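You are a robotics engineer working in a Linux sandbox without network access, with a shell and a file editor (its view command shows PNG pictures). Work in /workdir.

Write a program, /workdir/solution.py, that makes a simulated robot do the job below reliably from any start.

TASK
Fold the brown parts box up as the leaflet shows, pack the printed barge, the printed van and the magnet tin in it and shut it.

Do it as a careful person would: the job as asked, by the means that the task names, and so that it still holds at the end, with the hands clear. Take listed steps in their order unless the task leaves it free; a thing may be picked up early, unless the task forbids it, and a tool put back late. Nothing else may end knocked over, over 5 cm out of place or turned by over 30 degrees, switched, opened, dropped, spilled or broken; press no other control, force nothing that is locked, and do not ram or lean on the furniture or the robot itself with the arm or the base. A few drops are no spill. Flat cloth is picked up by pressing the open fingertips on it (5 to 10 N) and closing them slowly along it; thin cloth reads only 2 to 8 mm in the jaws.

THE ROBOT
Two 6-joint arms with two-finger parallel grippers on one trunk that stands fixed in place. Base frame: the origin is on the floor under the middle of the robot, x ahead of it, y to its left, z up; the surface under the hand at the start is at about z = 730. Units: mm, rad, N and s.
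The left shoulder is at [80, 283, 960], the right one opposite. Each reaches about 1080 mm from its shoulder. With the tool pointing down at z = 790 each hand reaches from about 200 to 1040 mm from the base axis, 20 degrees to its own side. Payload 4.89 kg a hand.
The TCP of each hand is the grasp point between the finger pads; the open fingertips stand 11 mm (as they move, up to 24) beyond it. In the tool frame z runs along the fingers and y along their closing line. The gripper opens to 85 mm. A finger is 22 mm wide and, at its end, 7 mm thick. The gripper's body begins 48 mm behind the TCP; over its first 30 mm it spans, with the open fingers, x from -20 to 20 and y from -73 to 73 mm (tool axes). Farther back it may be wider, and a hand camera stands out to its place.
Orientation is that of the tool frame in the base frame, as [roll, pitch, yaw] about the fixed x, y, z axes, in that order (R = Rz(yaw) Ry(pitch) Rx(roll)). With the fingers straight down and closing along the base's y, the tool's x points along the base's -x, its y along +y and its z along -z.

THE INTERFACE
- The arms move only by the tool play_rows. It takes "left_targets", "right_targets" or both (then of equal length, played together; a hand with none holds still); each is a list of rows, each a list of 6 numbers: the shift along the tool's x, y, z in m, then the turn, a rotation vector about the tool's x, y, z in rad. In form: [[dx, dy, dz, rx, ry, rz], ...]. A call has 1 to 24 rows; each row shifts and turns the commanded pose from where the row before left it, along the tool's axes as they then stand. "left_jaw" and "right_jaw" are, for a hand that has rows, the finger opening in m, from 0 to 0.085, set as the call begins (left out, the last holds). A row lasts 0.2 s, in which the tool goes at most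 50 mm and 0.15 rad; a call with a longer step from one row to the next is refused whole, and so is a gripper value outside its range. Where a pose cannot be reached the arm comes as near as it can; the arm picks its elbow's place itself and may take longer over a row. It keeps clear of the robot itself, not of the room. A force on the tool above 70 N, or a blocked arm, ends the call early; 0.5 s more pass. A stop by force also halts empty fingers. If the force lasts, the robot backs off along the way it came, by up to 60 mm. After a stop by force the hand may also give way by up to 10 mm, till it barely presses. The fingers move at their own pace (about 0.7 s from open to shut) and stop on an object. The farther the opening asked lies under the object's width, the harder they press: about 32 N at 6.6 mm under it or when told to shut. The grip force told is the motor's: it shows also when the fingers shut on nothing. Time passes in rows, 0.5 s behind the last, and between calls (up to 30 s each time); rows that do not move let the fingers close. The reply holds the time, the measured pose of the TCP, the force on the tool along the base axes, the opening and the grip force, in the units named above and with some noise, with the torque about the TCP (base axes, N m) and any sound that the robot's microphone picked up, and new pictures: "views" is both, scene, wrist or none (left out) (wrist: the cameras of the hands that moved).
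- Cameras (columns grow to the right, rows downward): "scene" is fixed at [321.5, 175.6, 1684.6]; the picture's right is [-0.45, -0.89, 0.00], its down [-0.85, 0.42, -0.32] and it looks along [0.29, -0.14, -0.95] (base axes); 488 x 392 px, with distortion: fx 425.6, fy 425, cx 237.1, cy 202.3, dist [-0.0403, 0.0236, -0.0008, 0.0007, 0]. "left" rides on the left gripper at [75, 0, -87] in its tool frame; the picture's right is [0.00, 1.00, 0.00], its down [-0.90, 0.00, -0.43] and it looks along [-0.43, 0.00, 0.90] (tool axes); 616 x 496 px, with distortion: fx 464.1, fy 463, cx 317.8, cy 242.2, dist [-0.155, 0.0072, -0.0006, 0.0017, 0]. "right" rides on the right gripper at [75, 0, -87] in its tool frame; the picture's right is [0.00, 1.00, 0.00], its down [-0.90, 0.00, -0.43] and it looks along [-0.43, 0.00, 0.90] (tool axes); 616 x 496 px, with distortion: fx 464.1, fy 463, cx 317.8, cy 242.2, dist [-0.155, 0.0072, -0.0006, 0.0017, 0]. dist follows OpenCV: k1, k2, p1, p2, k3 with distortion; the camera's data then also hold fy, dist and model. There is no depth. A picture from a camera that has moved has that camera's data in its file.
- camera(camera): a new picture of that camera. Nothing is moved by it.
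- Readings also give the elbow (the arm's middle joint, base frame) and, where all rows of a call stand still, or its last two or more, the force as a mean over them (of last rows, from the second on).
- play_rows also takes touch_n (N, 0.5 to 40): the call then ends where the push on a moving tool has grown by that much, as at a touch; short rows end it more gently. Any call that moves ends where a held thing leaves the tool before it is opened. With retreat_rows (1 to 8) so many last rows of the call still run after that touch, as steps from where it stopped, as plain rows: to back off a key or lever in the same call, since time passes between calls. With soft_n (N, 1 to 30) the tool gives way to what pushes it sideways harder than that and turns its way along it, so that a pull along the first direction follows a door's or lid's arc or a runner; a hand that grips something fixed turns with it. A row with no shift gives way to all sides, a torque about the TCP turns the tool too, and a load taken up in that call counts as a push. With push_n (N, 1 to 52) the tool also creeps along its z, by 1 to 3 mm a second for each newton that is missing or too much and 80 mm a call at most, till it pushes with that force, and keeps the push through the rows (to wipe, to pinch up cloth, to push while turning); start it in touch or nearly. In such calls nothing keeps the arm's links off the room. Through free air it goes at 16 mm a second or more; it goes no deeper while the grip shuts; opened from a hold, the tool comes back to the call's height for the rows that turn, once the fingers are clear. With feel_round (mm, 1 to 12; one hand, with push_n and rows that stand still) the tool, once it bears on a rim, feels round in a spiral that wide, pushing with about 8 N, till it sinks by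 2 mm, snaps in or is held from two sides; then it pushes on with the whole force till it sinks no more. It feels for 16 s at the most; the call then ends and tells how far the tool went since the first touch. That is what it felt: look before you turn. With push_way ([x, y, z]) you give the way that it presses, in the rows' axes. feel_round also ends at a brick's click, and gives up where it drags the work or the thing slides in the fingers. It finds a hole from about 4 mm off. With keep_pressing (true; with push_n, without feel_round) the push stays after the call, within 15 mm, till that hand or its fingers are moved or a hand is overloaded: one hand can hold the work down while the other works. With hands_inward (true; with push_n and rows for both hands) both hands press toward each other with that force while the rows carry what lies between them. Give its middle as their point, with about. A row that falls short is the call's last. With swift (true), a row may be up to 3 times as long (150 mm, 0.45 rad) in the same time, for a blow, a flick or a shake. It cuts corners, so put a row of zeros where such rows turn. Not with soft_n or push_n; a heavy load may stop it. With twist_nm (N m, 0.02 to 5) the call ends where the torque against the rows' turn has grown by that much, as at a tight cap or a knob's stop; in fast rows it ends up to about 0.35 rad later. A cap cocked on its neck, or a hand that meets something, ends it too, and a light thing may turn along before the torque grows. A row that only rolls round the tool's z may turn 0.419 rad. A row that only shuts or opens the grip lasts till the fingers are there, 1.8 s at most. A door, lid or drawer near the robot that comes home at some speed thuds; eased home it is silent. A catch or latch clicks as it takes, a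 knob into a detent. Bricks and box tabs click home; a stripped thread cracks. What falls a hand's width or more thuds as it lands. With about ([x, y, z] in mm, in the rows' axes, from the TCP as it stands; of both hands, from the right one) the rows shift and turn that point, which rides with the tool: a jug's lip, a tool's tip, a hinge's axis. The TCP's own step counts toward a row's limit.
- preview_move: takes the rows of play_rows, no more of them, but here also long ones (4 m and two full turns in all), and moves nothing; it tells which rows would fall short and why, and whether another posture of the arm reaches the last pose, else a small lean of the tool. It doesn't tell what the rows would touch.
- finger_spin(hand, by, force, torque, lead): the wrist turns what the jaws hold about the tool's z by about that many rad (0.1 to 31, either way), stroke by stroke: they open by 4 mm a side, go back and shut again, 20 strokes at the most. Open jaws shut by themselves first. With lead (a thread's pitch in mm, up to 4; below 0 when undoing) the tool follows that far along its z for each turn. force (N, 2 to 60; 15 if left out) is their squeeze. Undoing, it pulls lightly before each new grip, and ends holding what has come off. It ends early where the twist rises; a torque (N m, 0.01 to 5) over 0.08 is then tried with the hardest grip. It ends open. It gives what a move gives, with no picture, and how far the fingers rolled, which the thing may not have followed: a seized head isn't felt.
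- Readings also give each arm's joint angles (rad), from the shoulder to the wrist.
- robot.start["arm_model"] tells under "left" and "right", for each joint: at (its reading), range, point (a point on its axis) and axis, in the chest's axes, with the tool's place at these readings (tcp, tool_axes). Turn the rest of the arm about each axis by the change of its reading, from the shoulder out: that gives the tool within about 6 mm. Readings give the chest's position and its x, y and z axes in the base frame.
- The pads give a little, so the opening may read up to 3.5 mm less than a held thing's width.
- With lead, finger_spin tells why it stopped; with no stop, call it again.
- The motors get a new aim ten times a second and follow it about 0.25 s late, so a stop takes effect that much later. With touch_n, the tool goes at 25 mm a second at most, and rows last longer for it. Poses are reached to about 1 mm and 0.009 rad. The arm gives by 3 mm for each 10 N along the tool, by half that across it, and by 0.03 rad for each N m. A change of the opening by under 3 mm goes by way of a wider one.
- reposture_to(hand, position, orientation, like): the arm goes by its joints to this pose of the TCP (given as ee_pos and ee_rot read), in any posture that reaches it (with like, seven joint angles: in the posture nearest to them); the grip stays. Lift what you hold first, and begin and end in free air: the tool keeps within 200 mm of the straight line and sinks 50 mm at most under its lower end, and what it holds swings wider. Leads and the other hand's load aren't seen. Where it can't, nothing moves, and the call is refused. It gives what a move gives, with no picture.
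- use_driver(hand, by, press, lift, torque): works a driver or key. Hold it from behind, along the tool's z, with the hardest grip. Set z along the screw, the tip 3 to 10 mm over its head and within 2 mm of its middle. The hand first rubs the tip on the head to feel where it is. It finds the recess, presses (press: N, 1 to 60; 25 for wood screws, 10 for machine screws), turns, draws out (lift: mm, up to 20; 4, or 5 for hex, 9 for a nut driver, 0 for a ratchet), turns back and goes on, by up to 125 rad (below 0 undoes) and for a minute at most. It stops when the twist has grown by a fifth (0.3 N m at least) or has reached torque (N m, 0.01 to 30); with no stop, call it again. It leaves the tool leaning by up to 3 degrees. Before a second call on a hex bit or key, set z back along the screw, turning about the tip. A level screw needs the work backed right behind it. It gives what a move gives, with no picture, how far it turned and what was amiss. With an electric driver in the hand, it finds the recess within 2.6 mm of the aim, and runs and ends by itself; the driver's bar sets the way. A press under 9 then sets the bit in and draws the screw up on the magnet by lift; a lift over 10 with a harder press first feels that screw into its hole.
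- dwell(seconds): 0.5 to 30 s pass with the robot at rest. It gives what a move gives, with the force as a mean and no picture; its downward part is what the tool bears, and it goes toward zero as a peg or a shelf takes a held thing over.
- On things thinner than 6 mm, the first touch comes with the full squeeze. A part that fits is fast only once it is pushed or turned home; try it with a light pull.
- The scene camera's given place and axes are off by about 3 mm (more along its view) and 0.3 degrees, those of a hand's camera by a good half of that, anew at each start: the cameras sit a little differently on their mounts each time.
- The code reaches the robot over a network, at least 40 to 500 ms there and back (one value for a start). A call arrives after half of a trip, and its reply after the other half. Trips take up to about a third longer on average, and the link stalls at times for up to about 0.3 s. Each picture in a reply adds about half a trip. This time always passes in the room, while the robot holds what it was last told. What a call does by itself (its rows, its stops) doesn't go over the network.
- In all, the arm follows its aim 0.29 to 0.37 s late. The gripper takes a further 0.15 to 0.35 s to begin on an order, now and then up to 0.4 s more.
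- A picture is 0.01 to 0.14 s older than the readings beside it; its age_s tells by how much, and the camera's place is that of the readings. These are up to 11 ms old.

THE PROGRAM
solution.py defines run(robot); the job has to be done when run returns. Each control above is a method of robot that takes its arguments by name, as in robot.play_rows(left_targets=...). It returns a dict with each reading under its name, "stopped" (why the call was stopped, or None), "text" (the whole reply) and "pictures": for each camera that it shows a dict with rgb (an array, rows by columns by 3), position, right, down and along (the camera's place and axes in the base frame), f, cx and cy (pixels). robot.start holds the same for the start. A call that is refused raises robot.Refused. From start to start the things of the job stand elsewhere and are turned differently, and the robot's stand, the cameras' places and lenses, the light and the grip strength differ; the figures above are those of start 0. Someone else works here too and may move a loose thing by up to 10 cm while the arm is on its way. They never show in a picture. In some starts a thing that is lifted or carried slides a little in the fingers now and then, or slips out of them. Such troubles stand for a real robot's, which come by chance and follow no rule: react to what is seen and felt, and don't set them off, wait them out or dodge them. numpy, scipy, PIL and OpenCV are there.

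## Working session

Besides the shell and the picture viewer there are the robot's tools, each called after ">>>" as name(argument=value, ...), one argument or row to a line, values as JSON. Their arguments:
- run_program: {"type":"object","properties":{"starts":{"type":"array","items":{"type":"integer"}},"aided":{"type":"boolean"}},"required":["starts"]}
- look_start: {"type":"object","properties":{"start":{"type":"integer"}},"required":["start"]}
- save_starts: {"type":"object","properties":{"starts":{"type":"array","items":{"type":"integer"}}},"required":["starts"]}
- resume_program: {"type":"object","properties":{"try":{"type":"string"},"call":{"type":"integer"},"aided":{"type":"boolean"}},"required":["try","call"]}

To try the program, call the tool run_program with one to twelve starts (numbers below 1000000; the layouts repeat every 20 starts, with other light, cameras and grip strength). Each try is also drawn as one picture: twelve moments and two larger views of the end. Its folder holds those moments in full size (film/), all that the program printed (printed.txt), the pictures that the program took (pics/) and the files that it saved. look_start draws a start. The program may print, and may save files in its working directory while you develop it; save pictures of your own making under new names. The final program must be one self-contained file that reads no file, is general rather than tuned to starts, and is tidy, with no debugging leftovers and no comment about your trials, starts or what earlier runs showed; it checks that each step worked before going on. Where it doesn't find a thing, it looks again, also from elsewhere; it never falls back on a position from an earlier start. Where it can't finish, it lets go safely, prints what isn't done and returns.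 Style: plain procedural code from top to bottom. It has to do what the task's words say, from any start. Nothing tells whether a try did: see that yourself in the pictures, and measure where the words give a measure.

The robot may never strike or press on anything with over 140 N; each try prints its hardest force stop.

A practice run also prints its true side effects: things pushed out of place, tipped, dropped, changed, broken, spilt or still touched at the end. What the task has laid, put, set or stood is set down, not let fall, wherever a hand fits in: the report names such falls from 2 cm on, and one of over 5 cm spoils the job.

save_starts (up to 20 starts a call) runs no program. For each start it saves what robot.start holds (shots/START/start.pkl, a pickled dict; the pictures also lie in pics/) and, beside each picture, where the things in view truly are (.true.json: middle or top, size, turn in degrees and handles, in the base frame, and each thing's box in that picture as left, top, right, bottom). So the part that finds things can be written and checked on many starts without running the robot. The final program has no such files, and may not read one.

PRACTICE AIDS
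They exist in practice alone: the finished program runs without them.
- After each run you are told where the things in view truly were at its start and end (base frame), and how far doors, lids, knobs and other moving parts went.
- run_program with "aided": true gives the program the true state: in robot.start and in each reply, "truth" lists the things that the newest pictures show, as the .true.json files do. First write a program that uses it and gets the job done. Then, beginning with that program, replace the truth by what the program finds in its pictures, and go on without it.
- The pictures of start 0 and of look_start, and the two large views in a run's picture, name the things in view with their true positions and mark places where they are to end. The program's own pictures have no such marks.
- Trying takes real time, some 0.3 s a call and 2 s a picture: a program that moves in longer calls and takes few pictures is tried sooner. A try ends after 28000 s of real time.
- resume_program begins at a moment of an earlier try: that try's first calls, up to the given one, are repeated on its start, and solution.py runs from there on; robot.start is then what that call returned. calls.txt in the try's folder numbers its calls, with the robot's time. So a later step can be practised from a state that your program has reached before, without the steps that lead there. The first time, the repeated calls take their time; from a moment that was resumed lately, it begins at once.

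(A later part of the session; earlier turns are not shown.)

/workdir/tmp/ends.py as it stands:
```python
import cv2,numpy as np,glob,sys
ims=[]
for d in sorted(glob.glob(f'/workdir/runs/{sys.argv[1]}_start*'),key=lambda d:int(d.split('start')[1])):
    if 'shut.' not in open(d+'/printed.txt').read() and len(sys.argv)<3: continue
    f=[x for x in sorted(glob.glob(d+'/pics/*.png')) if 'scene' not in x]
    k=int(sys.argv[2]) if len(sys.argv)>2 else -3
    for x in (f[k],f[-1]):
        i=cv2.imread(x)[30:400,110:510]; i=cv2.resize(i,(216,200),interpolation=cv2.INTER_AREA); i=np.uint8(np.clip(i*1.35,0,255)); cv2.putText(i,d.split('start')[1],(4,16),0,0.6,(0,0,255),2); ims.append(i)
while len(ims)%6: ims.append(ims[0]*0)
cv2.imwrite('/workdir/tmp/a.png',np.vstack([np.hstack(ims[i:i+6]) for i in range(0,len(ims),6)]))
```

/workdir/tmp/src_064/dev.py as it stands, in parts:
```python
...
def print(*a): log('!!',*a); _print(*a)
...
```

View /workdir/tmp/b.png

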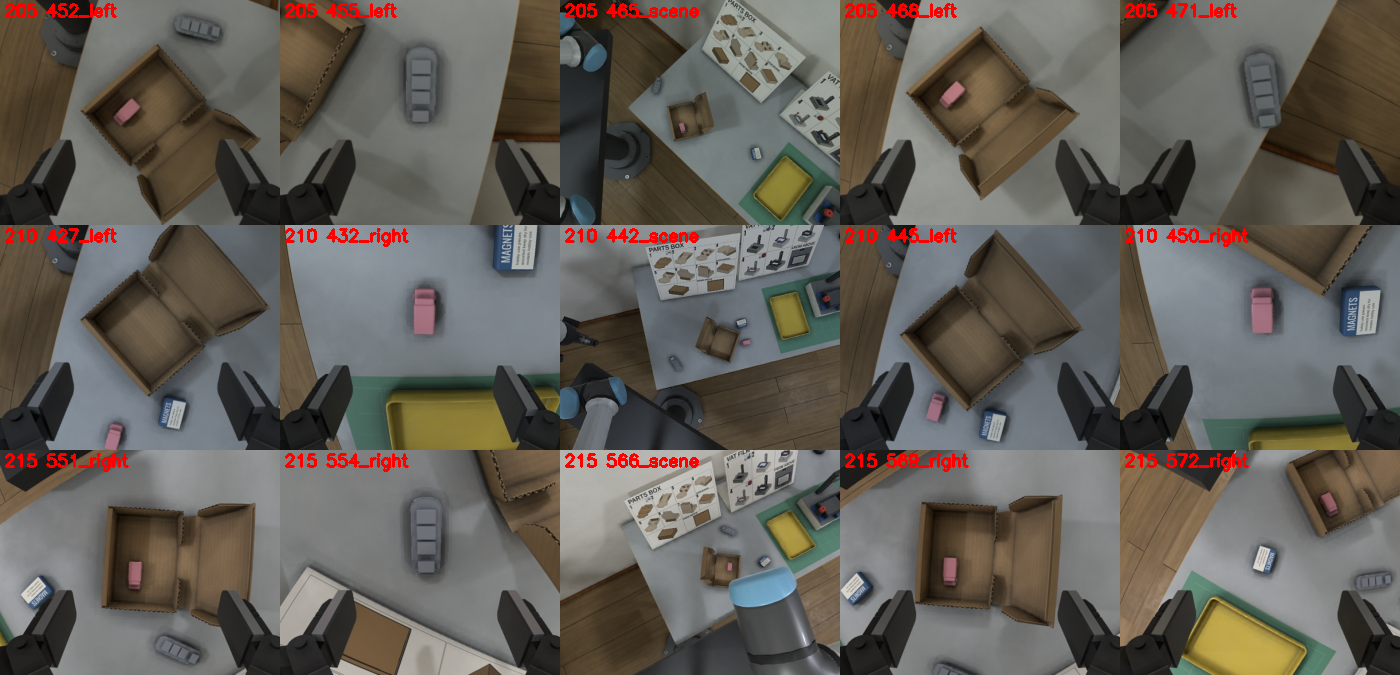

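```bash
cd /workdir && sed -n 270,311p runs/064_start203/calls.txt | tr '\n' ';'; python3 - <<'EOF'
import glob,cv2,numpy as np
row=[]
for n in ('318_left','330_left','341_left','357_scene','360_left','370_left'):
    im=cv2.resize(cv2.imread(f'/workdir/runs/064_start203/pics/{n}.png'),(440,354),interpolation=cv2.INTER_AREA); cv2.putText(im,n,(4,16),0,0.55,(0,0,255),2); row.append(im)
cv2.imwrite('/workdir/tmp/b.png',np.vstack([np.hstack(row[:3]),np.hstack(row[3:])]))
EOF
```

```text
270 682.6 s play_rows;271 682.8 s preview_move;272 688.3 s play_rows;273 689.8 s play_rows;274 690.0 s camera;275 692.8 s preview_move;276 697.7 s play_rows;277 697.9 s preview_move;278 703.4 s play_rows;279 707.1 s play_rows;280 711.9 s play_rows;281 714.4 s play_rows;282 716.3 s play_rows;283 716.5 s preview_move;284 722.0 s play_rows;285 723.7 s play_rows;286 723.9 s camera;287 726.2 s preview_move;288 731.1 s play_rows;289 731.2 s preview_move;290 736.8 s play_rows;291 739.9 s play_rows;292 743.1 s play_rows;293 744.4 s play_rows;294 744.6 s preview_move;295 749.3 s play_rows;296 749.4 s camera;297 749.8 s preview_move;298 752.3 s play_rows;299 754.6 s play_rows;300 757.9 s play_rows;301 758.9 s play_rows;302 760.3 s play_rows;303 763.4 s play_rows;304 764.9 s play_rows;305 768.0 s play_rows;306 768.2 s preview_move;307 773.5 s play_rows;308 773.6 s preview_move;309 779.2 s play_rows;310 782.3 s play_rows;311 782.4 s camera;
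```

View /workdir/tmp/b.png

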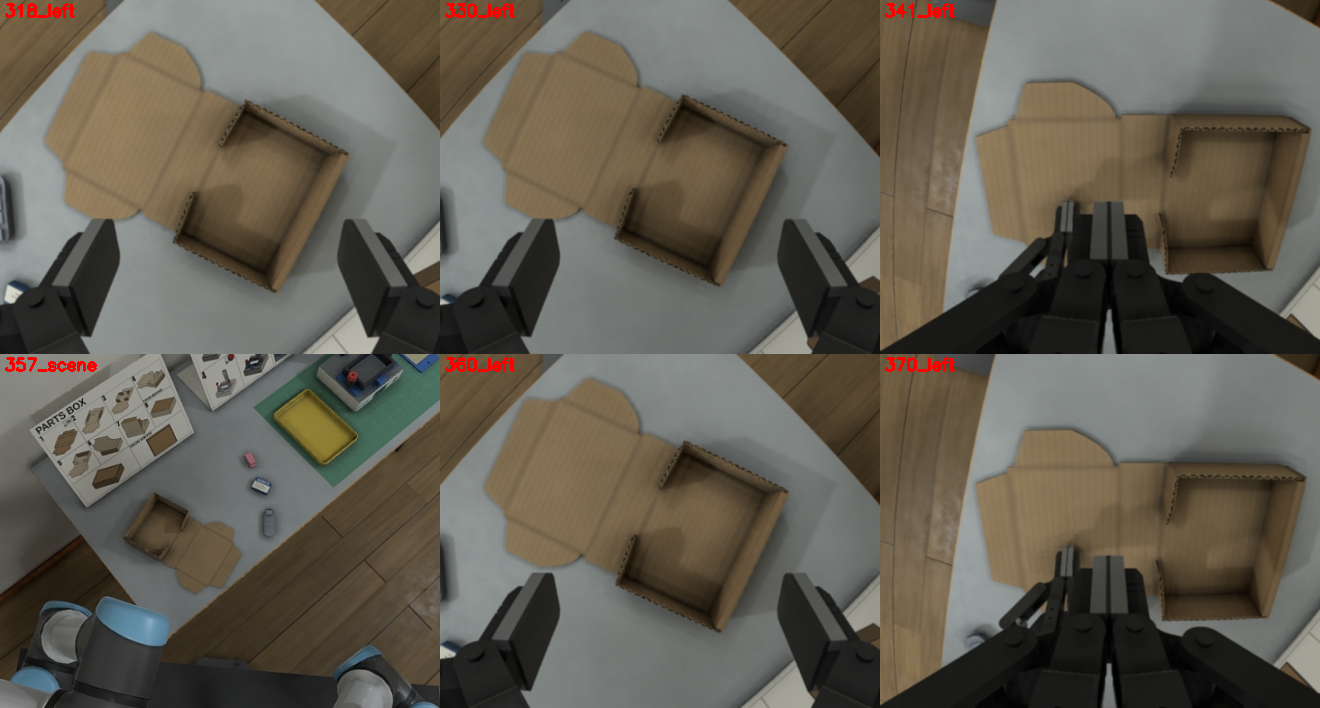

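```bash
cd /workdir && python3 - <<'EOF'
import ast,re
s=open('solution.py').read(); t=ast.parse(s)
names=[n.name for n in t.body if isinstance(n,(ast.FunctionDef,ast.ClassDef))]+[x.id for n in t.body if isinstance(n,ast.Assign) for tg in n.targets for x in ast.walk(tg) if isinstance(x,ast.Name)]
print('unused',[n for n in names if len(re.findall(r'\b'+n+r'\b',s))<2])
print('twice',[n for n in set(names) if names.count(n)>1])
print([l for l in s.split('\n') if re.search(r'open\(|imread|pickle|truth|print\(|imwrite',l)])
print([l.strip() for l in s.split('\n') if '#' in l and '# ---' not in l])
EOF
cmp solution.py <(cat tmp/src_064/p[0-9]*.py) && echo same
```

```text
unused []
twice []
["            print(f'{action.__name__}: {trouble}')", "        print('Not done: ' + ', '.join(job[0] for job in left))", "        print('The box is folded, packed and shut.')"]
['CELL = 0.4  # map cells to the mm', '# Each item: its length, width and height, then its middle and the heading of its length in the', '# box, and whether the jaws close along its length.', '# Each panel of the flat blank: its parent, a point of its crease, the way out from it, its outline.']
same
```

>>> run_program(
  starts=[220,221,224,226,227,229,233,238,235,232],
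  aided=false,
)

```text
start 220: the program ran to its end; ended at 1254 s after 512 calls; force stops 0; side effects: none; picture: runs/065_start220/film.png
truly, at the start (base frame, mm): brown parts box middle [587.0, 86.0, 731.0], turned -8.0 degrees; printed barge middle [462.0, 236.0, 739.0], turned 159.0 degrees; brown parts box inside top [587.0, 88.0, 733.0], turned -8.0 degrees; printed van middle [798.0, 150.0, 739.0], turned -70.0 degrees; magnet tin middle [707.0, -139.0, 738.0], turned -70.0 degrees; brown parts box inner wall middle [568.0, -48.0, 731.0], turned to -0.0 degrees (shut 90.0, open 0.0); brown parts box wall top middle [571.0, -23.0, 731.0], turned to -0.0 degrees (shut 90.0, open 0.0); brown parts box front wall middle [575.0, 3.0, 731.0], turned to -0.0 degrees (shut 90.0, open 0.0); brown parts box right front ear middle [678.0, -15.0, 731.0], turned to -0.0 degrees (shut 90.0, open 0.0); brown parts box lid flap middle [621.0, 321.0, 731.0], turned to 0.0 degrees (shut 90.0, open 0.0); brown parts box left front ear middle [472.0, 15.0, 731.0], turned to -0.0 degrees (shut 90.0, open 0.0); brown parts box lid middle [611.0, 248.0, 731.0], turned to -0.0 degrees (shut 90.0, open 0.0); brown parts box left lid wing middle [519.0, 264.0, 731.0], turned to 0.0 degrees (shut 90.0, open 0.0); brown parts box right side middle [690.0, 71.0, 731.0], turned to 0.0 degrees (shut 90.0, open 0.0); brown parts box right lid wing middle [704.0, 237.0, 731.0], turned to 0.0 degrees (shut 90.0, open 0.0); brown parts box left side middle [484.0, 101.0, 731.0], turned to -0.0 degrees (shut 90.0, open 0.0)
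truly, at the end (base frame, mm): brown parts box middle [575.0, 101.0, 731.0], turned -15.0 degrees; brown parts box inside top [575.0, 102.0, 733.0], turned -15.0 degrees
truly, parts that move: brown parts box inner wall turns from 90 (shut) to 0 (open) degrees: -0 at the start, -0 to 137.7 on the way, 87.1 at the end; brown parts box wall top turns from 90 (shut) to 0 (open) degrees: -0 at the start, -0 to 95.1 on the way, 92 at the end; brown parts box front wall turns from 90 (shut) to 0 (open) degrees: -0 at the start, -0.1 to 90.8 on the way, 89.4 at the end; brown parts box right front ear turns from 90 (shut) to 0 (open) degrees: -0 at the start, -33.8 to 163.7 on the way, 89.6 at the end; brown parts box lid flap turns from 90 (shut) to 0 (open) degrees: 0 at the start, 0 to 112.6 on the way, 86.4 at the end; brown parts box left front ear turns from 90 (shut) to 0 (open) degrees: -0 at the start, -57.9 to 163.2 on the way, 89.6 at the end; brown parts box lid turns from 90 (shut) to 0 (open) degrees: -0 at the start, -0.2 to 93.1 on the way, 93.1 at the end; brown parts box left lid wing turns from 90 (shut) to 0 (open) degrees: 0 at the start, 0 to 167.4 on the way, 95.8 at the end
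The box is folded, packed and shut.

start 221: the program ran to its end; ended at 1299 s after 537 calls; force stops 0; side effects: none; picture: runs/065_start221/film.png
truly, at the start (base frame, mm): brown parts box middle [558.0, -9.0, 731.0], turned -46.0 degrees; printed barge middle [360.0, 94.0, 739.0], turned 172.0 degrees; brown parts box inside top [559.0, -7.0, 733.0], turned -46.0 degrees; printed van middle [674.0, -198.0, 739.0], turned -97.0 degrees; magnet tin middle [844.0, -260.0, 738.0], turned -115.0 degrees; brown parts box left back ear middle [546.0, 124.0, 731.0], turned to 0.0 degrees (shut 90.0, open 0.0); brown parts box left lid wing middle [613.0, 174.0, 731.0], turned to 0.0 degrees (shut 90.0, open 0.0); brown parts box left side middle [486.0, 66.0, 731.0], turned to 0.0 degrees (shut 90.0, open 0.0); brown parts box back wall middle [619.0, 50.0, 731.0], turned to -0.0 degrees (shut 90.0, open 0.0); brown parts box lid middle [676.0, 105.0, 731.0], turned to -0.0 degrees (shut 90.0, open 0.0); brown parts box right front ear middle [568.0, -144.0, 731.0], turned to -0.0 degrees (shut 90.0, open 0.0); brown parts box lid flap middle [729.0, 157.0, 731.0], turned to 0.0 degrees (shut 90.0, open 0.0); brown parts box left front ear middle [423.0, 6.0, 731.0], turned to -0.0 degrees (shut 90.0, open 0.0); brown parts box right side middle [630.0, -83.0, 731.0], turned to 0.0 degrees (shut 90.0, open 0.0); parts box leaflet middle [838.0, 245.0, 863.0], turned -44.0 degrees; brown parts box front wall middle [497.0, -67.0, 731.0], turned to -0.0 degrees (shut 90.0, open 0.0)
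truly, at the end (base frame, mm): brown parts box middle [492.0, -65.0, 731.0], turned -46.0 degrees; printed barge middle [470.0, -33.0, 742.0], turned -136.0 degrees; brown parts box inside top [493.0, -64.0, 733.0], turned -46.0 degrees; printed van middle [496.0, -92.0, 742.0], turned 136.0 degrees; magnet tin middle [532.0, -64.0, 741.0], turned -46.0 degrees
truly, parts that move: brown parts box left back ear turns from 90 (shut) to 0 (open) degrees: 0 at the start, -51.1 to 160.6 on the way, 89.4 at the end; brown parts box left lid wing turns from 90 (shut) to 0 (open) degrees: 0 at the start, 0 to 169.5 on the way, 97.2 at the end; brown parts box left side turns from 90 (shut) to 0 (open) degrees: 0 at the start, 0 to 152.3 on the way, 90.8 at the end; brown parts box back wall turns from 90 (shut) to 0 (open) degrees: -0 at the start, -0.3 to 90.6 on the way, 87.1 at the end; brown parts box lid turns from 90 (shut) to 0 (open) degrees: -0 at the start, -0.2 to 91.8 on the way, 91.8 at the end; brown parts box right front ear turns from 90 (shut) to 0 (open) degrees: -0 at the start, -58.2 to 161.2 on the way, 89.6 at the end; brown parts box lid flap turns from 90 (shut) to 0 (open) degrees: 0 at the start, 0 to 132.5 on the way, 87.5 at the end; brown parts box left front ear turns from 90 (shut) to 0 (open) degrees: -0 at the start, -51.1 to 163.7 on the way, 89.6 at the end
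raise_back_wall: the back wall did not stay folded
pack: the van slipped out of the fingers
pack: the barge slipped out of the fingers
pack: the tin slipped out of the fingers
The box is folded, packed and shut.

start 224: the program ran to its end; ended at 1382 s after 480 calls; force stops 0; side effects: none; picture: runs/065_start224/film.png
truly, at the start (base frame, mm): brown parts box middle [579.0, -155.0, 731.0], turned -36.0 degrees; printed barge middle [545.0, 154.0, 739.0], turned -21.0 degrees; brown parts box inside top [580.0, -153.0, 733.0], turned -36.0 degrees; printed van middle [738.0, -257.0, 739.0], turned -53.0 degrees; magnet tin middle [832.0, -190.0, 738.0], turned 49.0 degrees; brown parts box right front ear middle [612.0, -286.0, 731.0], turned to -0.0 degrees (shut 90.0, open 0.0); parts box leaflet middle [892.0, 181.0, 863.0], turned -42.0 degrees; brown parts box lid flap middle [719.0, 38.0, 731.0], turned to 0.0 degrees (shut 90.0, open 0.0); brown parts box left lid wing middle [601.0, 34.0, 731.0], turned to 0.0 degrees (shut 90.0, open 0.0); brown parts box inner wall middle [499.0, -265.0, 731.0], turned to -0.0 degrees (shut 90.0, open 0.0); brown parts box wall top middle [514.0, -244.0, 731.0], turned to -0.0 degrees (shut 90.0, open 0.0); brown parts box right side middle [664.0, -216.0, 731.0], turned to 0.0 degrees (shut 90.0, open 0.0); brown parts box front wall middle [530.0, -223.0, 731.0], turned to -0.0 degrees (shut 90.0, open 0.0); brown parts box lid middle [675.0, -23.0, 731.0], turned to -0.0 degrees (shut 90.0, open 0.0); brown parts box left back ear middle [544.0, -26.0, 731.0], turned to 0.0 degrees (shut 90.0, open 0.0); brown parts box back wall middle [629.0, -87.0, 731.0], turned to -0.0 degrees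 (shut 90.0, open 0.0)
truly, at the end (base frame, mm): brown parts box middle [582.0, -172.0, 731.0], turned -36.0 degrees; printed barge middle [551.0, -146.0, 742.0], turned -126.0 degrees; brown parts box inside top [583.0, -170.0, 733.0], turned -36.0 degrees; printed van middle [596.0, -200.0, 742.0], turned -35.0 degrees; magnet tin middle [623.0, -164.0, 741.0], turned 144.0 degrees
truly, parts that move: brown parts box right front ear turns from 90 (shut) to 0 (open) degrees: -0 at the start, -59.1 to 159.4 on the way, 89.6 at the end; brown parts box lid flap turns from 90 (shut) to 0 (open) degrees: 0 at the start, 0 to 112.2 on the way, 87 at the end; brown parts box left lid wing turns from 90 (shut) to 0 (open) degrees: 0 at the start, 0 to 167.5 on the way, 96.9 at the end; brown parts box inner wall turns from 90 (shut) to 0 (open) degrees: -0 at the start, -0 to 107.6 on the way, 85.1 at the end; brown parts box wall top turns from 90 (shut) to 0 (open) degrees: -0 at the start, -0 to 97.4 on the way, 94 at the end; brown parts box right side turns from 90 (shut) to 0 (open) degrees: 0 at the start, 0 to 154.6 on the way, 89.8 at the end; brown parts box front wall turns from 90 (shut) to 0 (open) degrees: -0 at the start, -0.1 to 90.6 on the way, 89.4 at the end; brown parts box lid turns from 90 (shut) to 0 (open) degrees: -0 at the start, -0.3 to 92.4 on the way, 92.4 at the end
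The box is folded, packed and shut.

start 226: the program ran to its end; ended at 1090 s after 470 calls; force stops 0; side effects: none; picture: runs/065_start226/film.png
truly, at the start (base frame, mm): brown parts box middle [600.0, -71.0, 731.0], turned -22.0 degrees; printed barge middle [479.0, 138.0, 739.0], turned 132.0 degrees; brown parts box inside top [601.0, -69.0, 733.0], turned -22.0 degrees; printed van middle [800.0, -114.0, 739.0], turned -150.0 degrees; magnet tin middle [759.0, -343.0, 738.0], turned -76.0 degrees; brown parts box inner wall middle [549.0, -196.0, 731.0], turned to 0.0 degrees (shut 90.0, open 0.0); brown parts box wall top middle [559.0, -173.0, 731.0], turned to -0.0 degrees (shut 90.0, open 0.0); brown parts box front wall middle [568.0, -149.0, 731.0], turned to -0.0 degrees (shut 90.0, open 0.0); brown parts box right front ear middle [664.0, -190.0, 731.0], turned to -0.0 degrees (shut 90.0, open 0.0); brown parts box left lid wing middle [576.0, 118.0, 731.0], turned to 0.0 degrees (shut 90.0, open 0.0); brown parts box lid middle [662.0, 80.0, 731.0], turned to -0.0 degrees (shut 90.0, open 0.0); brown parts box lid flap middle [690.0, 149.0, 731.0], turned to 0.0 degrees (shut 90.0, open 0.0); brown parts box left front ear middle [471.0, -112.0, 731.0], turned to -0.0 degrees (shut 90.0, open 0.0); brown parts box back wall middle [632.0, 7.0, 731.0], turned to -0.0 degrees (shut 90.0, open 0.0); brown parts box left back ear middle [536.0, 46.0, 731.0], turned to 0.0 degrees (shut 90.0, open 0.0); brown parts box right lid wing middle [749.0, 48.0, 731.0], turned to 0.0 degrees (shut 90.0, open 0.0)
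truly, at the end (base frame, mm): brown parts box middle [607.0, -175.0, 731.0], turned -22.0 degrees; printed barge middle [569.0, -154.0, 742.0], turned 68.0 degrees; brown parts box inside top [607.0, -173.0, 733.0], turned -22.0 degrees; printed van middle [624.0, -200.0, 742.0], turned 158.0 degrees; magnet tin middle [640.0, -160.0, 741.0], turned -23.0 degrees
truly, parts that move: brown parts box inner wall turns from 90 (shut) to 0 (open) degrees: 0 at the start, 0 to 137.2 on the way, 91.3 at the end; brown parts box wall top turns from 90 (shut) to 0 (open) degrees: -0 at the start, -0 to 90.1 on the way, 87.8 at the end; brown parts box front wall turns from 90 (shut) to 0 (open) degrees: -0 at the start, -0 to 90.9 on the way, 89.4 at the end; brown parts box right front ear turns from 90 (shut) to 0 (open) degrees: -0 at the start, -65.3 to 161.6 on the way, 89.6 at the end; brown parts box left lid wing turns from 90 (shut) to 0 (open) degrees: 0 at the start, 0 to 166.8 on the way, 95.3 at the end; brown parts box lid turns from 90 (shut) to 0 (open) degrees: -0 at the start, -0.2 to 94.2 on the way, 94.2 at the end; brown parts box lid flap turns from 90 (shut) to 0 (open) degrees: 0 at the start, 0 to 113.5 on the way, 85.4 at the end; brown parts box left front ear turns from 90 (shut) to 0 (open) degrees: -0 at the start, -41.2 to 163.3 on the way, 89.6 at the end
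The box is folded, packed and shut.

start 227: the program ran to its end; ended at 1246 s after 474 calls; force stops 0; side effects: none; picture: runs/065_start227/film.png
truly, at the start (base frame, mm): brown parts box middle [528.0, -58.0, 731.0], turned -78.0 degrees; printed barge middle [587.0, 224.0, 739.0], turned 150.0 degrees; brown parts box inside top [529.0, -57.0, 733.0], turned -78.0 degrees; printed van middle [776.0, -177.0, 739.0], turned 0.0 degrees; magnet tin middle [530.0, -258.0, 738.0], turned 81.0 degrees; brown parts box left lid wing middle [670.0, 69.0, 731.0], turned to 0.0 degrees (shut 90.0, open 0.0); brown parts box left back ear middle [588.0, 62.0, 731.0], turned to 0.0 degrees (shut 90.0, open 0.0); brown parts box right side middle [550.0, -159.0, 731.0], turned to 0.0 degrees (shut 90.0, open 0.0); yellow tray middle [605.0, -475.0, 742.0], turned -90.0 degrees; brown parts box right back ear middle [632.0, -141.0, 731.0], turned to 0.0 degrees (shut 90.0, open 0.0); brown parts box right front ear middle [465.0, -178.0, 731.0], turned to -0.0 degrees (shut 90.0, open 0.0); brown parts box left side middle [506.0, 44.0, 731.0], turned to 0.0 degrees (shut 90.0, open 0.0); brown parts box lid middle [687.0, -23.0, 731.0], turned to -0.0 degrees (shut 90.0, open 0.0); brown parts box right lid wing middle [710.0, -114.0, 731.0], turned to 0.0 degrees (shut 90.0, open 0.0); brown parts box lid flap middle [760.0, -7.0, 731.0], turned to 0.0 degrees (shut 90.0, open 0.0); brown parts box back wall middle [610.0, -40.0, 731.0], turned to -0.0 degrees (shut 90.0, open 0.0)
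truly, at the end (base frame, mm): brown parts box middle [514.0, -47.0, 731.0], turned -65.0 degrees; printed barge middle [502.0, -13.0, 742.0], turned -155.0 degrees; brown parts box inside top [516.0, -47.0, 733.0], turned -65.0 degrees; printed van middle [513.0, -79.0, 742.0], turned -65.0 degrees; magnet tin middle [551.0, -63.0, 741.0], turned 115.0 degrees; thumb nut middle [633.0, -639.0, 832.0], turned -90.0 degrees; yellow tray middle [605.0, -475.0, 742.0], turned -90.0 degrees
truly, parts that move: brown parts box left lid wing turns from 90 (shut) to 0 (open) degrees: 0 at the start, 0 to 169.3 on the way, 97.4 at the end; brown parts box left back ear turns from 90 (shut) to 0 (open) degrees: 0 at the start, -65.9 to 158.1 on the way, 89.4 at the end; brown parts box right side turns from 90 (shut) to 0 (open) degrees: 0 at the start, 0 to 151.3 on the way, 90.7 at the end; brown parts box right back ear turns from 90 (shut) to 0 (open) degrees: 0 at the start, -47.4 to 161.4 on the way, 89.4 at the end; brown parts box right front ear turns from 90 (shut) to 0 (open) degrees: -0 at the start, -47.4 to 158.2 on the way, 89.6 at the end; brown parts box left side turns from 90 (shut) to 0 (open) degrees: 0 at the start, 0 to 156.7 on the way, 90.6 at the end; brown parts box lid turns from 90 (shut) to 0 (open) degrees: -0 at the start, -0.2 to 94.8 on the way, 94.8 at the end; brown parts box right lid wing turns from 90 (shut) to 0 (open) degrees: 0 at the start, 0 to 168.3 on the way, 96.8 at the end
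pack: the van slipped out of the fingers
The box is folded, packed and shut.

start 229: the program ran to its end; ended at 1171 s after 490 calls; force stops 0; side effects: none; picture: runs/065_start229/film.png
truly, at the start (base frame, mm): brown parts box middle [735.0, 117.0, 731.0], turned 123.0 degrees; printed barge middle [494.0, 232.0, 739.0], turned -1.0 degrees; brown parts box inside top [734.0, 116.0, 733.0], turned 123.0 degrees; printed van middle [736.0, -180.0, 739.0], turned 60.0 degrees; magnet tin middle [764.0, -88.0, 738.0], turned -96.0 degrees; brown parts box right front ear middle [751.0, 251.0, 731.0], turned to -0.0 degrees (shut 90.0, open 0.0); parts box leaflet middle [918.0, 310.0, 863.0], turned -45.0 degrees; brown parts box right side middle [678.0, 204.0, 731.0], turned to 0.0 degrees (shut 90.0, open 0.0); brown parts box left lid wing middle [648.0, -52.0, 731.0], turned to 0.0 degrees (shut 90.0, open 0.0); brown parts box right back ear middle [609.0, 158.0, 731.0], turned to 0.0 degrees (shut 90.0, open 0.0); brown parts box left back ear middle [722.0, -16.0, 731.0], turned to 0.0 degrees (shut 90.0, open 0.0); brown parts box front wall middle [806.0, 163.0, 731.0], turned to -0.0 degrees (shut 90.0, open 0.0); brown parts box wall top middle [828.0, 177.0, 731.0], turned to -0.0 degrees (shut 90.0, open 0.0); brown parts box lid flap middle [536.0, -13.0, 731.0], turned to 0.0 degrees (shut 90.0, open 0.0); brown parts box inner wall middle [849.0, 191.0, 731.0], turned to 0.0 degrees (shut 90.0, open 0.0); brown parts box lid middle [599.0, 28.0, 731.0], turned to -0.0 degrees (shut 90.0, open 0.0)
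truly, at the end (base frame, mm): brown parts box middle [692.0, 133.0, 731.0], turned 125.0 degrees
truly, parts that move: brown parts box right front ear turns from 90 (shut) to 0 (open) degrees: -0 at the start, -64.3 to 162.6 on the way, 89.6 at the end; brown parts box right side turns from 90 (shut) to 0 (open) degrees: 0 at the start, 0 to 156.3 on the way, 90.3 at the end; brown parts box left lid wing turns from 90 (shut) to 0 (open) degrees: 0 at the start, 0 to 166.4 on the way, 95.2 at the end; brown parts box right back ear turns from 90 (shut) to 0 (open) degrees: 0 at the start, -64.3 to 160.8 on the way, 89.4 at the end; brown parts box left back ear turns from 90 (shut) to 0 (open) degrees: 0 at the start, -55.1 to 158.9 on the way, 89.4 at the end; brown parts box front wall turns from 90 (shut) to 0 (open) degrees: -0 at the start, -0.1 to 90.6 on the way, 89.4 at the end; brown parts box wall top turns from 90 (shut) to 0 (open) degrees: -0 at the start, -0 to 97.9 on the way, 93.2 at the end; brown parts box lid flap turns from 90 (shut) to 0 (open) degrees: 0 at the start, 0 to 109.6 on the way, 85.8 at the end
fold_side: the tin slipped out of the fingers
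The box is folded, packed and shut.

start 233: the program ran to its end; ended at 1175 s after 505 calls; force stops 0; side effects: none; picture: runs/065_start233/film.png
truly, at the start (base frame, mm): brown parts box middle [403.0, 25.0, 731.0], turned -79.0 degrees; printed barge middle [413.0, 232.0, 739.0], turned -52.0 degrees; brown parts box inside top [404.0, 25.0, 733.0], turned -79.0 degrees; printed van middle [350.0, -232.0, 739.0], turned -60.0 degrees; magnet tin middle [505.0, -167.0, 738.0], turned -91.0 degrees; brown parts box left lid wing middle [548.0, 148.0, 731.0], turned to 0.0 degrees (shut 90.0, open 0.0); parts box leaflet middle [803.0, 68.0, 863.0], turned -88.0 degrees; brown parts box lid flap middle [636.0, 69.0, 731.0], turned to 0.0 degrees (shut 90.0, open 0.0); yellow tray middle [455.0, -425.0, 742.0], turned -90.0 degrees; brown parts box left back ear middle [465.0, 142.0, 731.0], turned to 0.0 degrees (shut 90.0, open 0.0); vat film leaflet middle [814.0, -420.0, 863.0], turned -90.0 degrees; brown parts box lid middle [563.0, 55.0, 731.0], turned to -0.0 degrees (shut 90.0, open 0.0); thumb nut middle [483.0, -589.0, 832.0], turned -90.0 degrees; brown parts box right back ear middle [504.0, -62.0, 731.0], turned to 0.0 degrees (shut 90.0, open 0.0); brown parts box back wall middle [485.0, 40.0, 731.0], turned to -0.0 degrees (shut 90.0, open 0.0); brown parts box right side middle [422.0, -78.0, 731.0], turned to 0.0 degrees (shut 90.0, open 0.0)
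truly, at the end (base frame, mm): brown parts box middle [372.0, -24.0, 731.0], turned -61.0 degrees; printed barge middle [355.0, 16.0, 742.0], turned 29.0 degrees; brown parts box inside top [374.0, -23.0, 733.0], turned -61.0 degrees; printed van middle [370.0, -53.0, 742.0], turned 118.0 degrees; magnet tin middle [411.0, -35.0, 741.0], turned -61.0 degrees; thumb nut middle [483.0, -589.0, 832.0], turned -90.0 degrees; yellow tray middle [455.0, -425.0, 742.0], turned -90.0 degrees; vat frame middle [483.0, -675.0, 809.0], turned -90.0 degrees; new film middle [473.0, -675.0, 800.0], turned -90.0 degrees; small printer middle [505.0, -675.0, 837.0], turned -90.0 degrees
truly, parts that move: brown parts box left lid wing turns from 90 (shut) to 0 (open) degrees: 0 at the start, 0 to 169 on the way, 96.9 at the end; brown parts box lid flap turns from 90 (shut) to 0 (open) degrees: 0 at the start, 0 to 109 on the way, 84.4 at the end; brown parts box left back ear turns from 90 (shut) to 0 (open) degrees: 0 at the start, -63 to 164.9 on the way, 89.5 at the end; brown parts box lid turns from 90 (shut) to 0 (open) degrees: -0 at the start, -0.2 to 95.2 on the way, 95.2 at the end; brown parts box right back ear turns from 90 (shut) to 0 (open) degrees: 0 at the start, -49.1 to 164.2 on the way, 89.4 at the end; brown parts box back wall turns from 90 (shut) to 0 (open) degrees: -0 at the start, -0.3 to 90.6 on the way, 87.4 at the end; brown parts box right side turns from 90 (shut) to 0 (open) degrees: 0 at the start, 0 to 151.8 on the way, 91 at the end; brown parts box right lid wing turns from 90 (shut) to 0 (open) degrees: 0 at the start, 0 to 165.7 on the way, 94.9 at the end
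The box is folded, packed and shut.

start 238: the program ran to its end; ended at 1382 s after 536 calls; force stops 0; side effects: none; picture: runs/065_start238/film.png
truly, at the start (base frame, mm): brown parts box middle [600.0, 47.0, 731.0], turned 127.0 degrees; printed barge middle [402.0, 156.0, 739.0], turned -113.0 degrees; brown parts box inside top [599.0, 46.0, 733.0], turned 127.0 degrees; printed van middle [821.0, 76.0, 739.0], turned 130.0 degrees; magnet tin middle [940.0, 43.0, 738.0], turned -134.0 degrees; parts box leaflet middle [886.0, 314.0, 863.0], turned -45.0 degrees; brown parts box right front ear middle [607.0, 183.0, 731.0], turned to -0.0 degrees (shut 90.0, open 0.0); brown parts box left lid wing middle [523.0, -127.0, 731.0], turned to 0.0 degrees (shut 90.0, open 0.0); brown parts box inner wall middle [709.0, 129.0, 731.0], turned to 0.0 degrees (shut 90.0, open 0.0); brown parts box left back ear middle [595.0, -86.0, 731.0], turned to 0.0 degrees (shut 90.0, open 0.0); brown parts box wall top middle [688.0, 113.0, 731.0], turned to -0.0 degrees (shut 90.0, open 0.0); brown parts box lid middle [469.0, -50.0, 731.0], turned to -0.0 degrees (shut 90.0, open 0.0); brown parts box back wall middle [532.0, -3.0, 731.0], turned to -0.0 degrees (shut 90.0, open 0.0); brown parts box front wall middle [667.0, 98.0, 731.0], turned to -0.0 degrees (shut 90.0, open 0.0); brown parts box left side middle [662.0, -36.0, 731.0], turned to -0.0 degrees (shut 90.0, open 0.0); brown parts box right side middle [538.0, 131.0, 731.0], turned to -0.0 degrees (shut 90.0, open 0.0)
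truly, at the end (base frame, mm): brown parts box middle [695.0, 111.0, 731.0], turned 151.0 degrees; brown parts box inside top [694.0, 109.0, 733.0], turned 151.0 degrees
truly, parts that move: brown parts box right front ear turns from 90 (shut) to 0 (open) degrees: -0 at the start, -50.1 to 158.4 on the way, 89.6 at the end; brown parts box left lid wing turns from 90 (shut) to 0 (open) degrees: 0 at the start, 0 to 170.8 on the way, 98.1 at the end; brown parts box inner wall turns from 90 (shut) to 0 (open) degrees: 0 at the start, 0 to 103.7 on the way, 85.4 at the end; brown parts box left back ear turns from 90 (shut) to 0 (open) degrees: 0 at the start, -64.3 to 158.7 on the way, 89.4 at the end; brown parts box wall top turns from 90 (shut) to 0 (open) degrees: -0 at the start, -0 to 98.2 on the way, 93.6 at the end; brown parts box lid turns from 90 (shut) to 0 (open) degrees: -0 at the start, -0.5 to 89.4 on the way, 89.4 at the end; brown parts box back wall turns from 90 (shut) to 0 (open) degrees: -0 at the start, -1 to 90.6 on the way, 86.9 at the end; brown parts box front wall turns from 90 (shut) to 0 (open) degrees: -0 at the start, -0 to 90.6 on the way, 89.4 at the end
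raise_back_wall: the back wall did not stay folded
pack: the tin slipped out of the fingers
The box is folded, packed and shut.

start 235: the program ran to its end; ended at 1564 s after 599 calls; force stops 0; side effects: none; picture: runs/065_start235/film.png
truly, at the start (base frame, mm): brown parts box middle [337.0, -354.0, 731.0], turned -52.0 degrees; printed barge middle [416.0, -125.0, 739.0], turned -141.0 degrees; brown parts box inside top [339.0, -353.0, 733.0], turned -52.0 degrees; printed van middle [516.0, -637.0, 739.0], turned -128.0 degrees; magnet tin middle [344.0, -623.0, 738.0], turned -78.0 degrees; brown parts box left lid wing middle [411.0, -178.0, 731.0], turned to 0.0 degrees (shut 90.0, open 0.0); brown parts box lid flap middle [525.0, -207.0, 731.0], turned to 0.0 degrees (shut 90.0, open 0.0); brown parts box lid middle [466.0, -253.0, 731.0], turned to -0.0 degrees (shut 90.0, open 0.0); brown parts box right side middle [402.0, -436.0, 731.0], turned to 0.0 degrees (shut 90.0, open 0.0); brown parts box left back ear middle [339.0, -220.0, 731.0], turned to 0.0 degrees (shut 90.0, open 0.0); brown parts box right back ear middle [467.0, -384.0, 731.0], turned to 0.0 degrees (shut 90.0, open 0.0); brown parts box right front ear middle [333.0, -489.0, 731.0], turned to -0.0 degrees (shut 90.0, open 0.0); brown parts box back wall middle [404.0, -302.0, 731.0], turned to -0.0 degrees (shut 90.0, open 0.0); brown parts box right lid wing middle [526.0, -325.0, 731.0], turned to 0.0 degrees (shut 90.0, open 0.0); parts box leaflet middle [773.0, -342.0, 863.0], turned -90.0 degrees; brown parts box left side middle [273.0, -271.0, 731.0], turned to 0.0 degrees (shut 90.0, open 0.0)
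truly, at the end (base frame, mm): brown parts box middle [404.0, -333.0, 731.0], turned -22.0 degrees; printed barge middle [370.0, -311.0, 742.0], turned -112.0 degrees; brown parts box inside top [404.0, -332.0, 733.0], turned -22.0 degrees; printed van middle [423.0, -356.0, 742.0], turned 157.0 degrees; magnet tin middle [439.0, -316.0, 741.0], turned -22.0 degrees; yellow tray middle [405.0, -825.0, 742.0], turned -90.0 degrees; thumb nut middle [433.0, -989.0, 832.0], turned -90.0 degrees
truly, parts that move: brown parts box left lid wing turns from 90 (shut) to 0 (open) degrees: 0 at the start, 0 to 171.8 on the way, 98.6 at the end; brown parts box lid flap turns from 90 (shut) to 0 (open) degrees: 0 at the start, 0 to 116.7 on the way, 87.2 at the end; brown parts box lid turns from 90 (shut) to 0 (open) degrees: -0 at the start, -0.2 to 92.2 on the way, 92.2 at the end; brown parts box right side turns from 90 (shut) to 0 (open) degrees: 0 at the start, 0 to 157.1 on the way, 91.5 at the end; brown parts box left back ear turns from 90 (shut) to 0 (open) degrees: 0 at the start, -27.9 to 164.5 on the way, 89.4 at the end; brown parts box right back ear turns from 90 (shut) to 0 (open) degrees: 0 at the start, -66.8 to 163.7 on the way, 89.4 at the end; brown parts box right front ear turns from 90 (shut) to 0 (open) degrees: -0 at the start, -66.8 to 165.2 on the way, 89.6 at the end; brown parts box back wall turns from 90 (shut) to 0 (open) degrees: -0 at the start, -0.8 to 90.6 on the way, 87.1 at the end
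The box is folded, packed and shut.

start 232: the program ran to its end; ended at 1202 s after 485 calls; force stops 0; side effects: none; picture: runs/065_start232/film.png
truly, at the start (base frame, mm): brown parts box middle [596.0, -115.0, 731.0], turned -58.0 degrees; printed barge middle [523.0, 88.0, 739.0], turned -174.0 degrees; brown parts box inside top [597.0, -114.0, 733.0], turned -58.0 degrees; printed van middle [730.0, -356.0, 739.0], turned -114.0 degrees; magnet tin middle [819.0, -185.0, 738.0], turned 2.0 degrees; brown parts box right front ear middle [578.0, -249.0, 731.0], turned to -0.0 degrees (shut 90.0, open 0.0); parts box leaflet middle [868.0, 148.0, 863.0], turned -46.0 degrees; brown parts box inner wall middle [481.0, -187.0, 731.0], turned to 0.0 degrees (shut 90.0, open 0.0); brown parts box wall top middle [503.0, -174.0, 731.0], turned to -0.0 degrees (shut 90.0, open 0.0); brown parts box front wall middle [525.0, -160.0, 731.0], turned to -0.0 degrees (shut 90.0, open 0.0); brown parts box right side middle [651.0, -203.0, 731.0], turned to 0.0 degrees (shut 90.0, open 0.0); brown parts box left lid wing middle [687.0, 52.0, 731.0], turned to 0.0 degrees (shut 90.0, open 0.0); brown parts box left back ear middle [611.0, 17.0, 731.0], turned to 0.0 degrees (shut 90.0, open 0.0); brown parts box right back ear middle [722.0, -159.0, 731.0], turned to 0.0 degrees (shut 90.0, open 0.0); brown parts box left side middle [541.0, -27.0, 731.0], turned to 0.0 degrees (shut 90.0, open 0.0); brown parts box lid middle [734.0, -28.0, 731.0], turned to -0.0 degrees (shut 90.0, open 0.0)
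truly, at the end (base frame, mm): brown parts box middle [536.0, -194.0, 731.0], turned -40.0 degrees; printed barge middle [510.0, -167.0, 742.0], turned 50.0 degrees; brown parts box inside top [537.0, -192.0, 733.0], turned -40.0 degrees; printed van middle [546.0, -223.0, 742.0], turned 139.0 degrees; magnet tin middle [574.0, -191.0, 741.0], turned -40.0 degrees
truly, parts that move: brown parts box right front ear turns from 90 (shut) to 0 (open) degrees: -0 at the start, -53.2 to 161.4 on the way, 89.6 at the end; brown parts box inner wall turns from 90 (shut) to 0 (open) degrees: 0 at the start, 0 to 137.6 on the way, 89.6 at the end; brown parts box wall top turns from 90 (shut) to 0 (open) degrees: -0 at the start, -0 to 93.7 on the way, 89.5 at the end; brown parts box front wall turns from 90 (shut) to 0 (open) degrees: -0 at the start, -0.1 to 90.8 on the way, 89.4 at the end; brown parts box right side turns from 90 (shut) to 0 (open) degrees: 0 at the start, 0 to 152.9 on the way, 91 at the end; brown parts box left lid wing turns from 90 (shut) to 0 (open) degrees: 0 at the start, 0 to 167.5 on the way, 96.2 at the end; brown parts box left back ear turns from 90 (shut) to 0 (open) degrees: 0 at the start, -54.9 to 161.7 on the way, 89.4 at the end; brown parts box right back ear turns from 90 (shut) to 0 (open) degrees: 0 at the start, -53.2 to 164.4 on the way, 89.4 at the end
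The box is folded, packed and shut.
```

```bash
cd /workdir && python3 tmp/ends.py 065 && ls -la tmp/a.png && cat src/p[0-9]*.py | cmp - solution.py && echo same && wc -l solution.py
```

```text
-rw-r--r-- 1 agent agent 1234142 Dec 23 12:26 tmp/a.png
same
2037 solution.py
```

```bash
cd /workdir && cat tmp/ends.py && ls
```

```text
import cv2,numpy as np,glob,sys
ims=[]
for d in sorted(glob.glob(f'/workdir/runs/{sys.argv[1]}_start*'),key=lambda d:int(d.split('start')[1])):
    if 'shut.' not in open(d+'/printed.txt').read() and len(sys.argv)<3: continue
    f=[x for x in sorted(glob.glob(d+'/pics/*.png')) if 'scene' not in x]
    k=int(sys.argv[2]) if len(sys.argv)>2 else -3
    for x in (f[k],f[-1]):
        i=cv2.imread(x)[30:400,110:510]; i=cv2.resize(i,(216,200),interpolation=cv2.INTER_AREA); i=np.uint8(np.clip(i*1.35,0,255)); cv2.putText(i,d.split('start')[1],(4,16),0,0.6,(0,0,255),2); ims.append(i)
while len(ims)%6: ims.append(ims[0]*0)
cv2.imwrite('/workdir/tmp/a.png',np.vstack([np.hstack(ims[i:i+6]) for i in range(0,len(ims),6)]))
__pycache__
dev
pics
runs
shots
solution.py
src
start0
tmp
```

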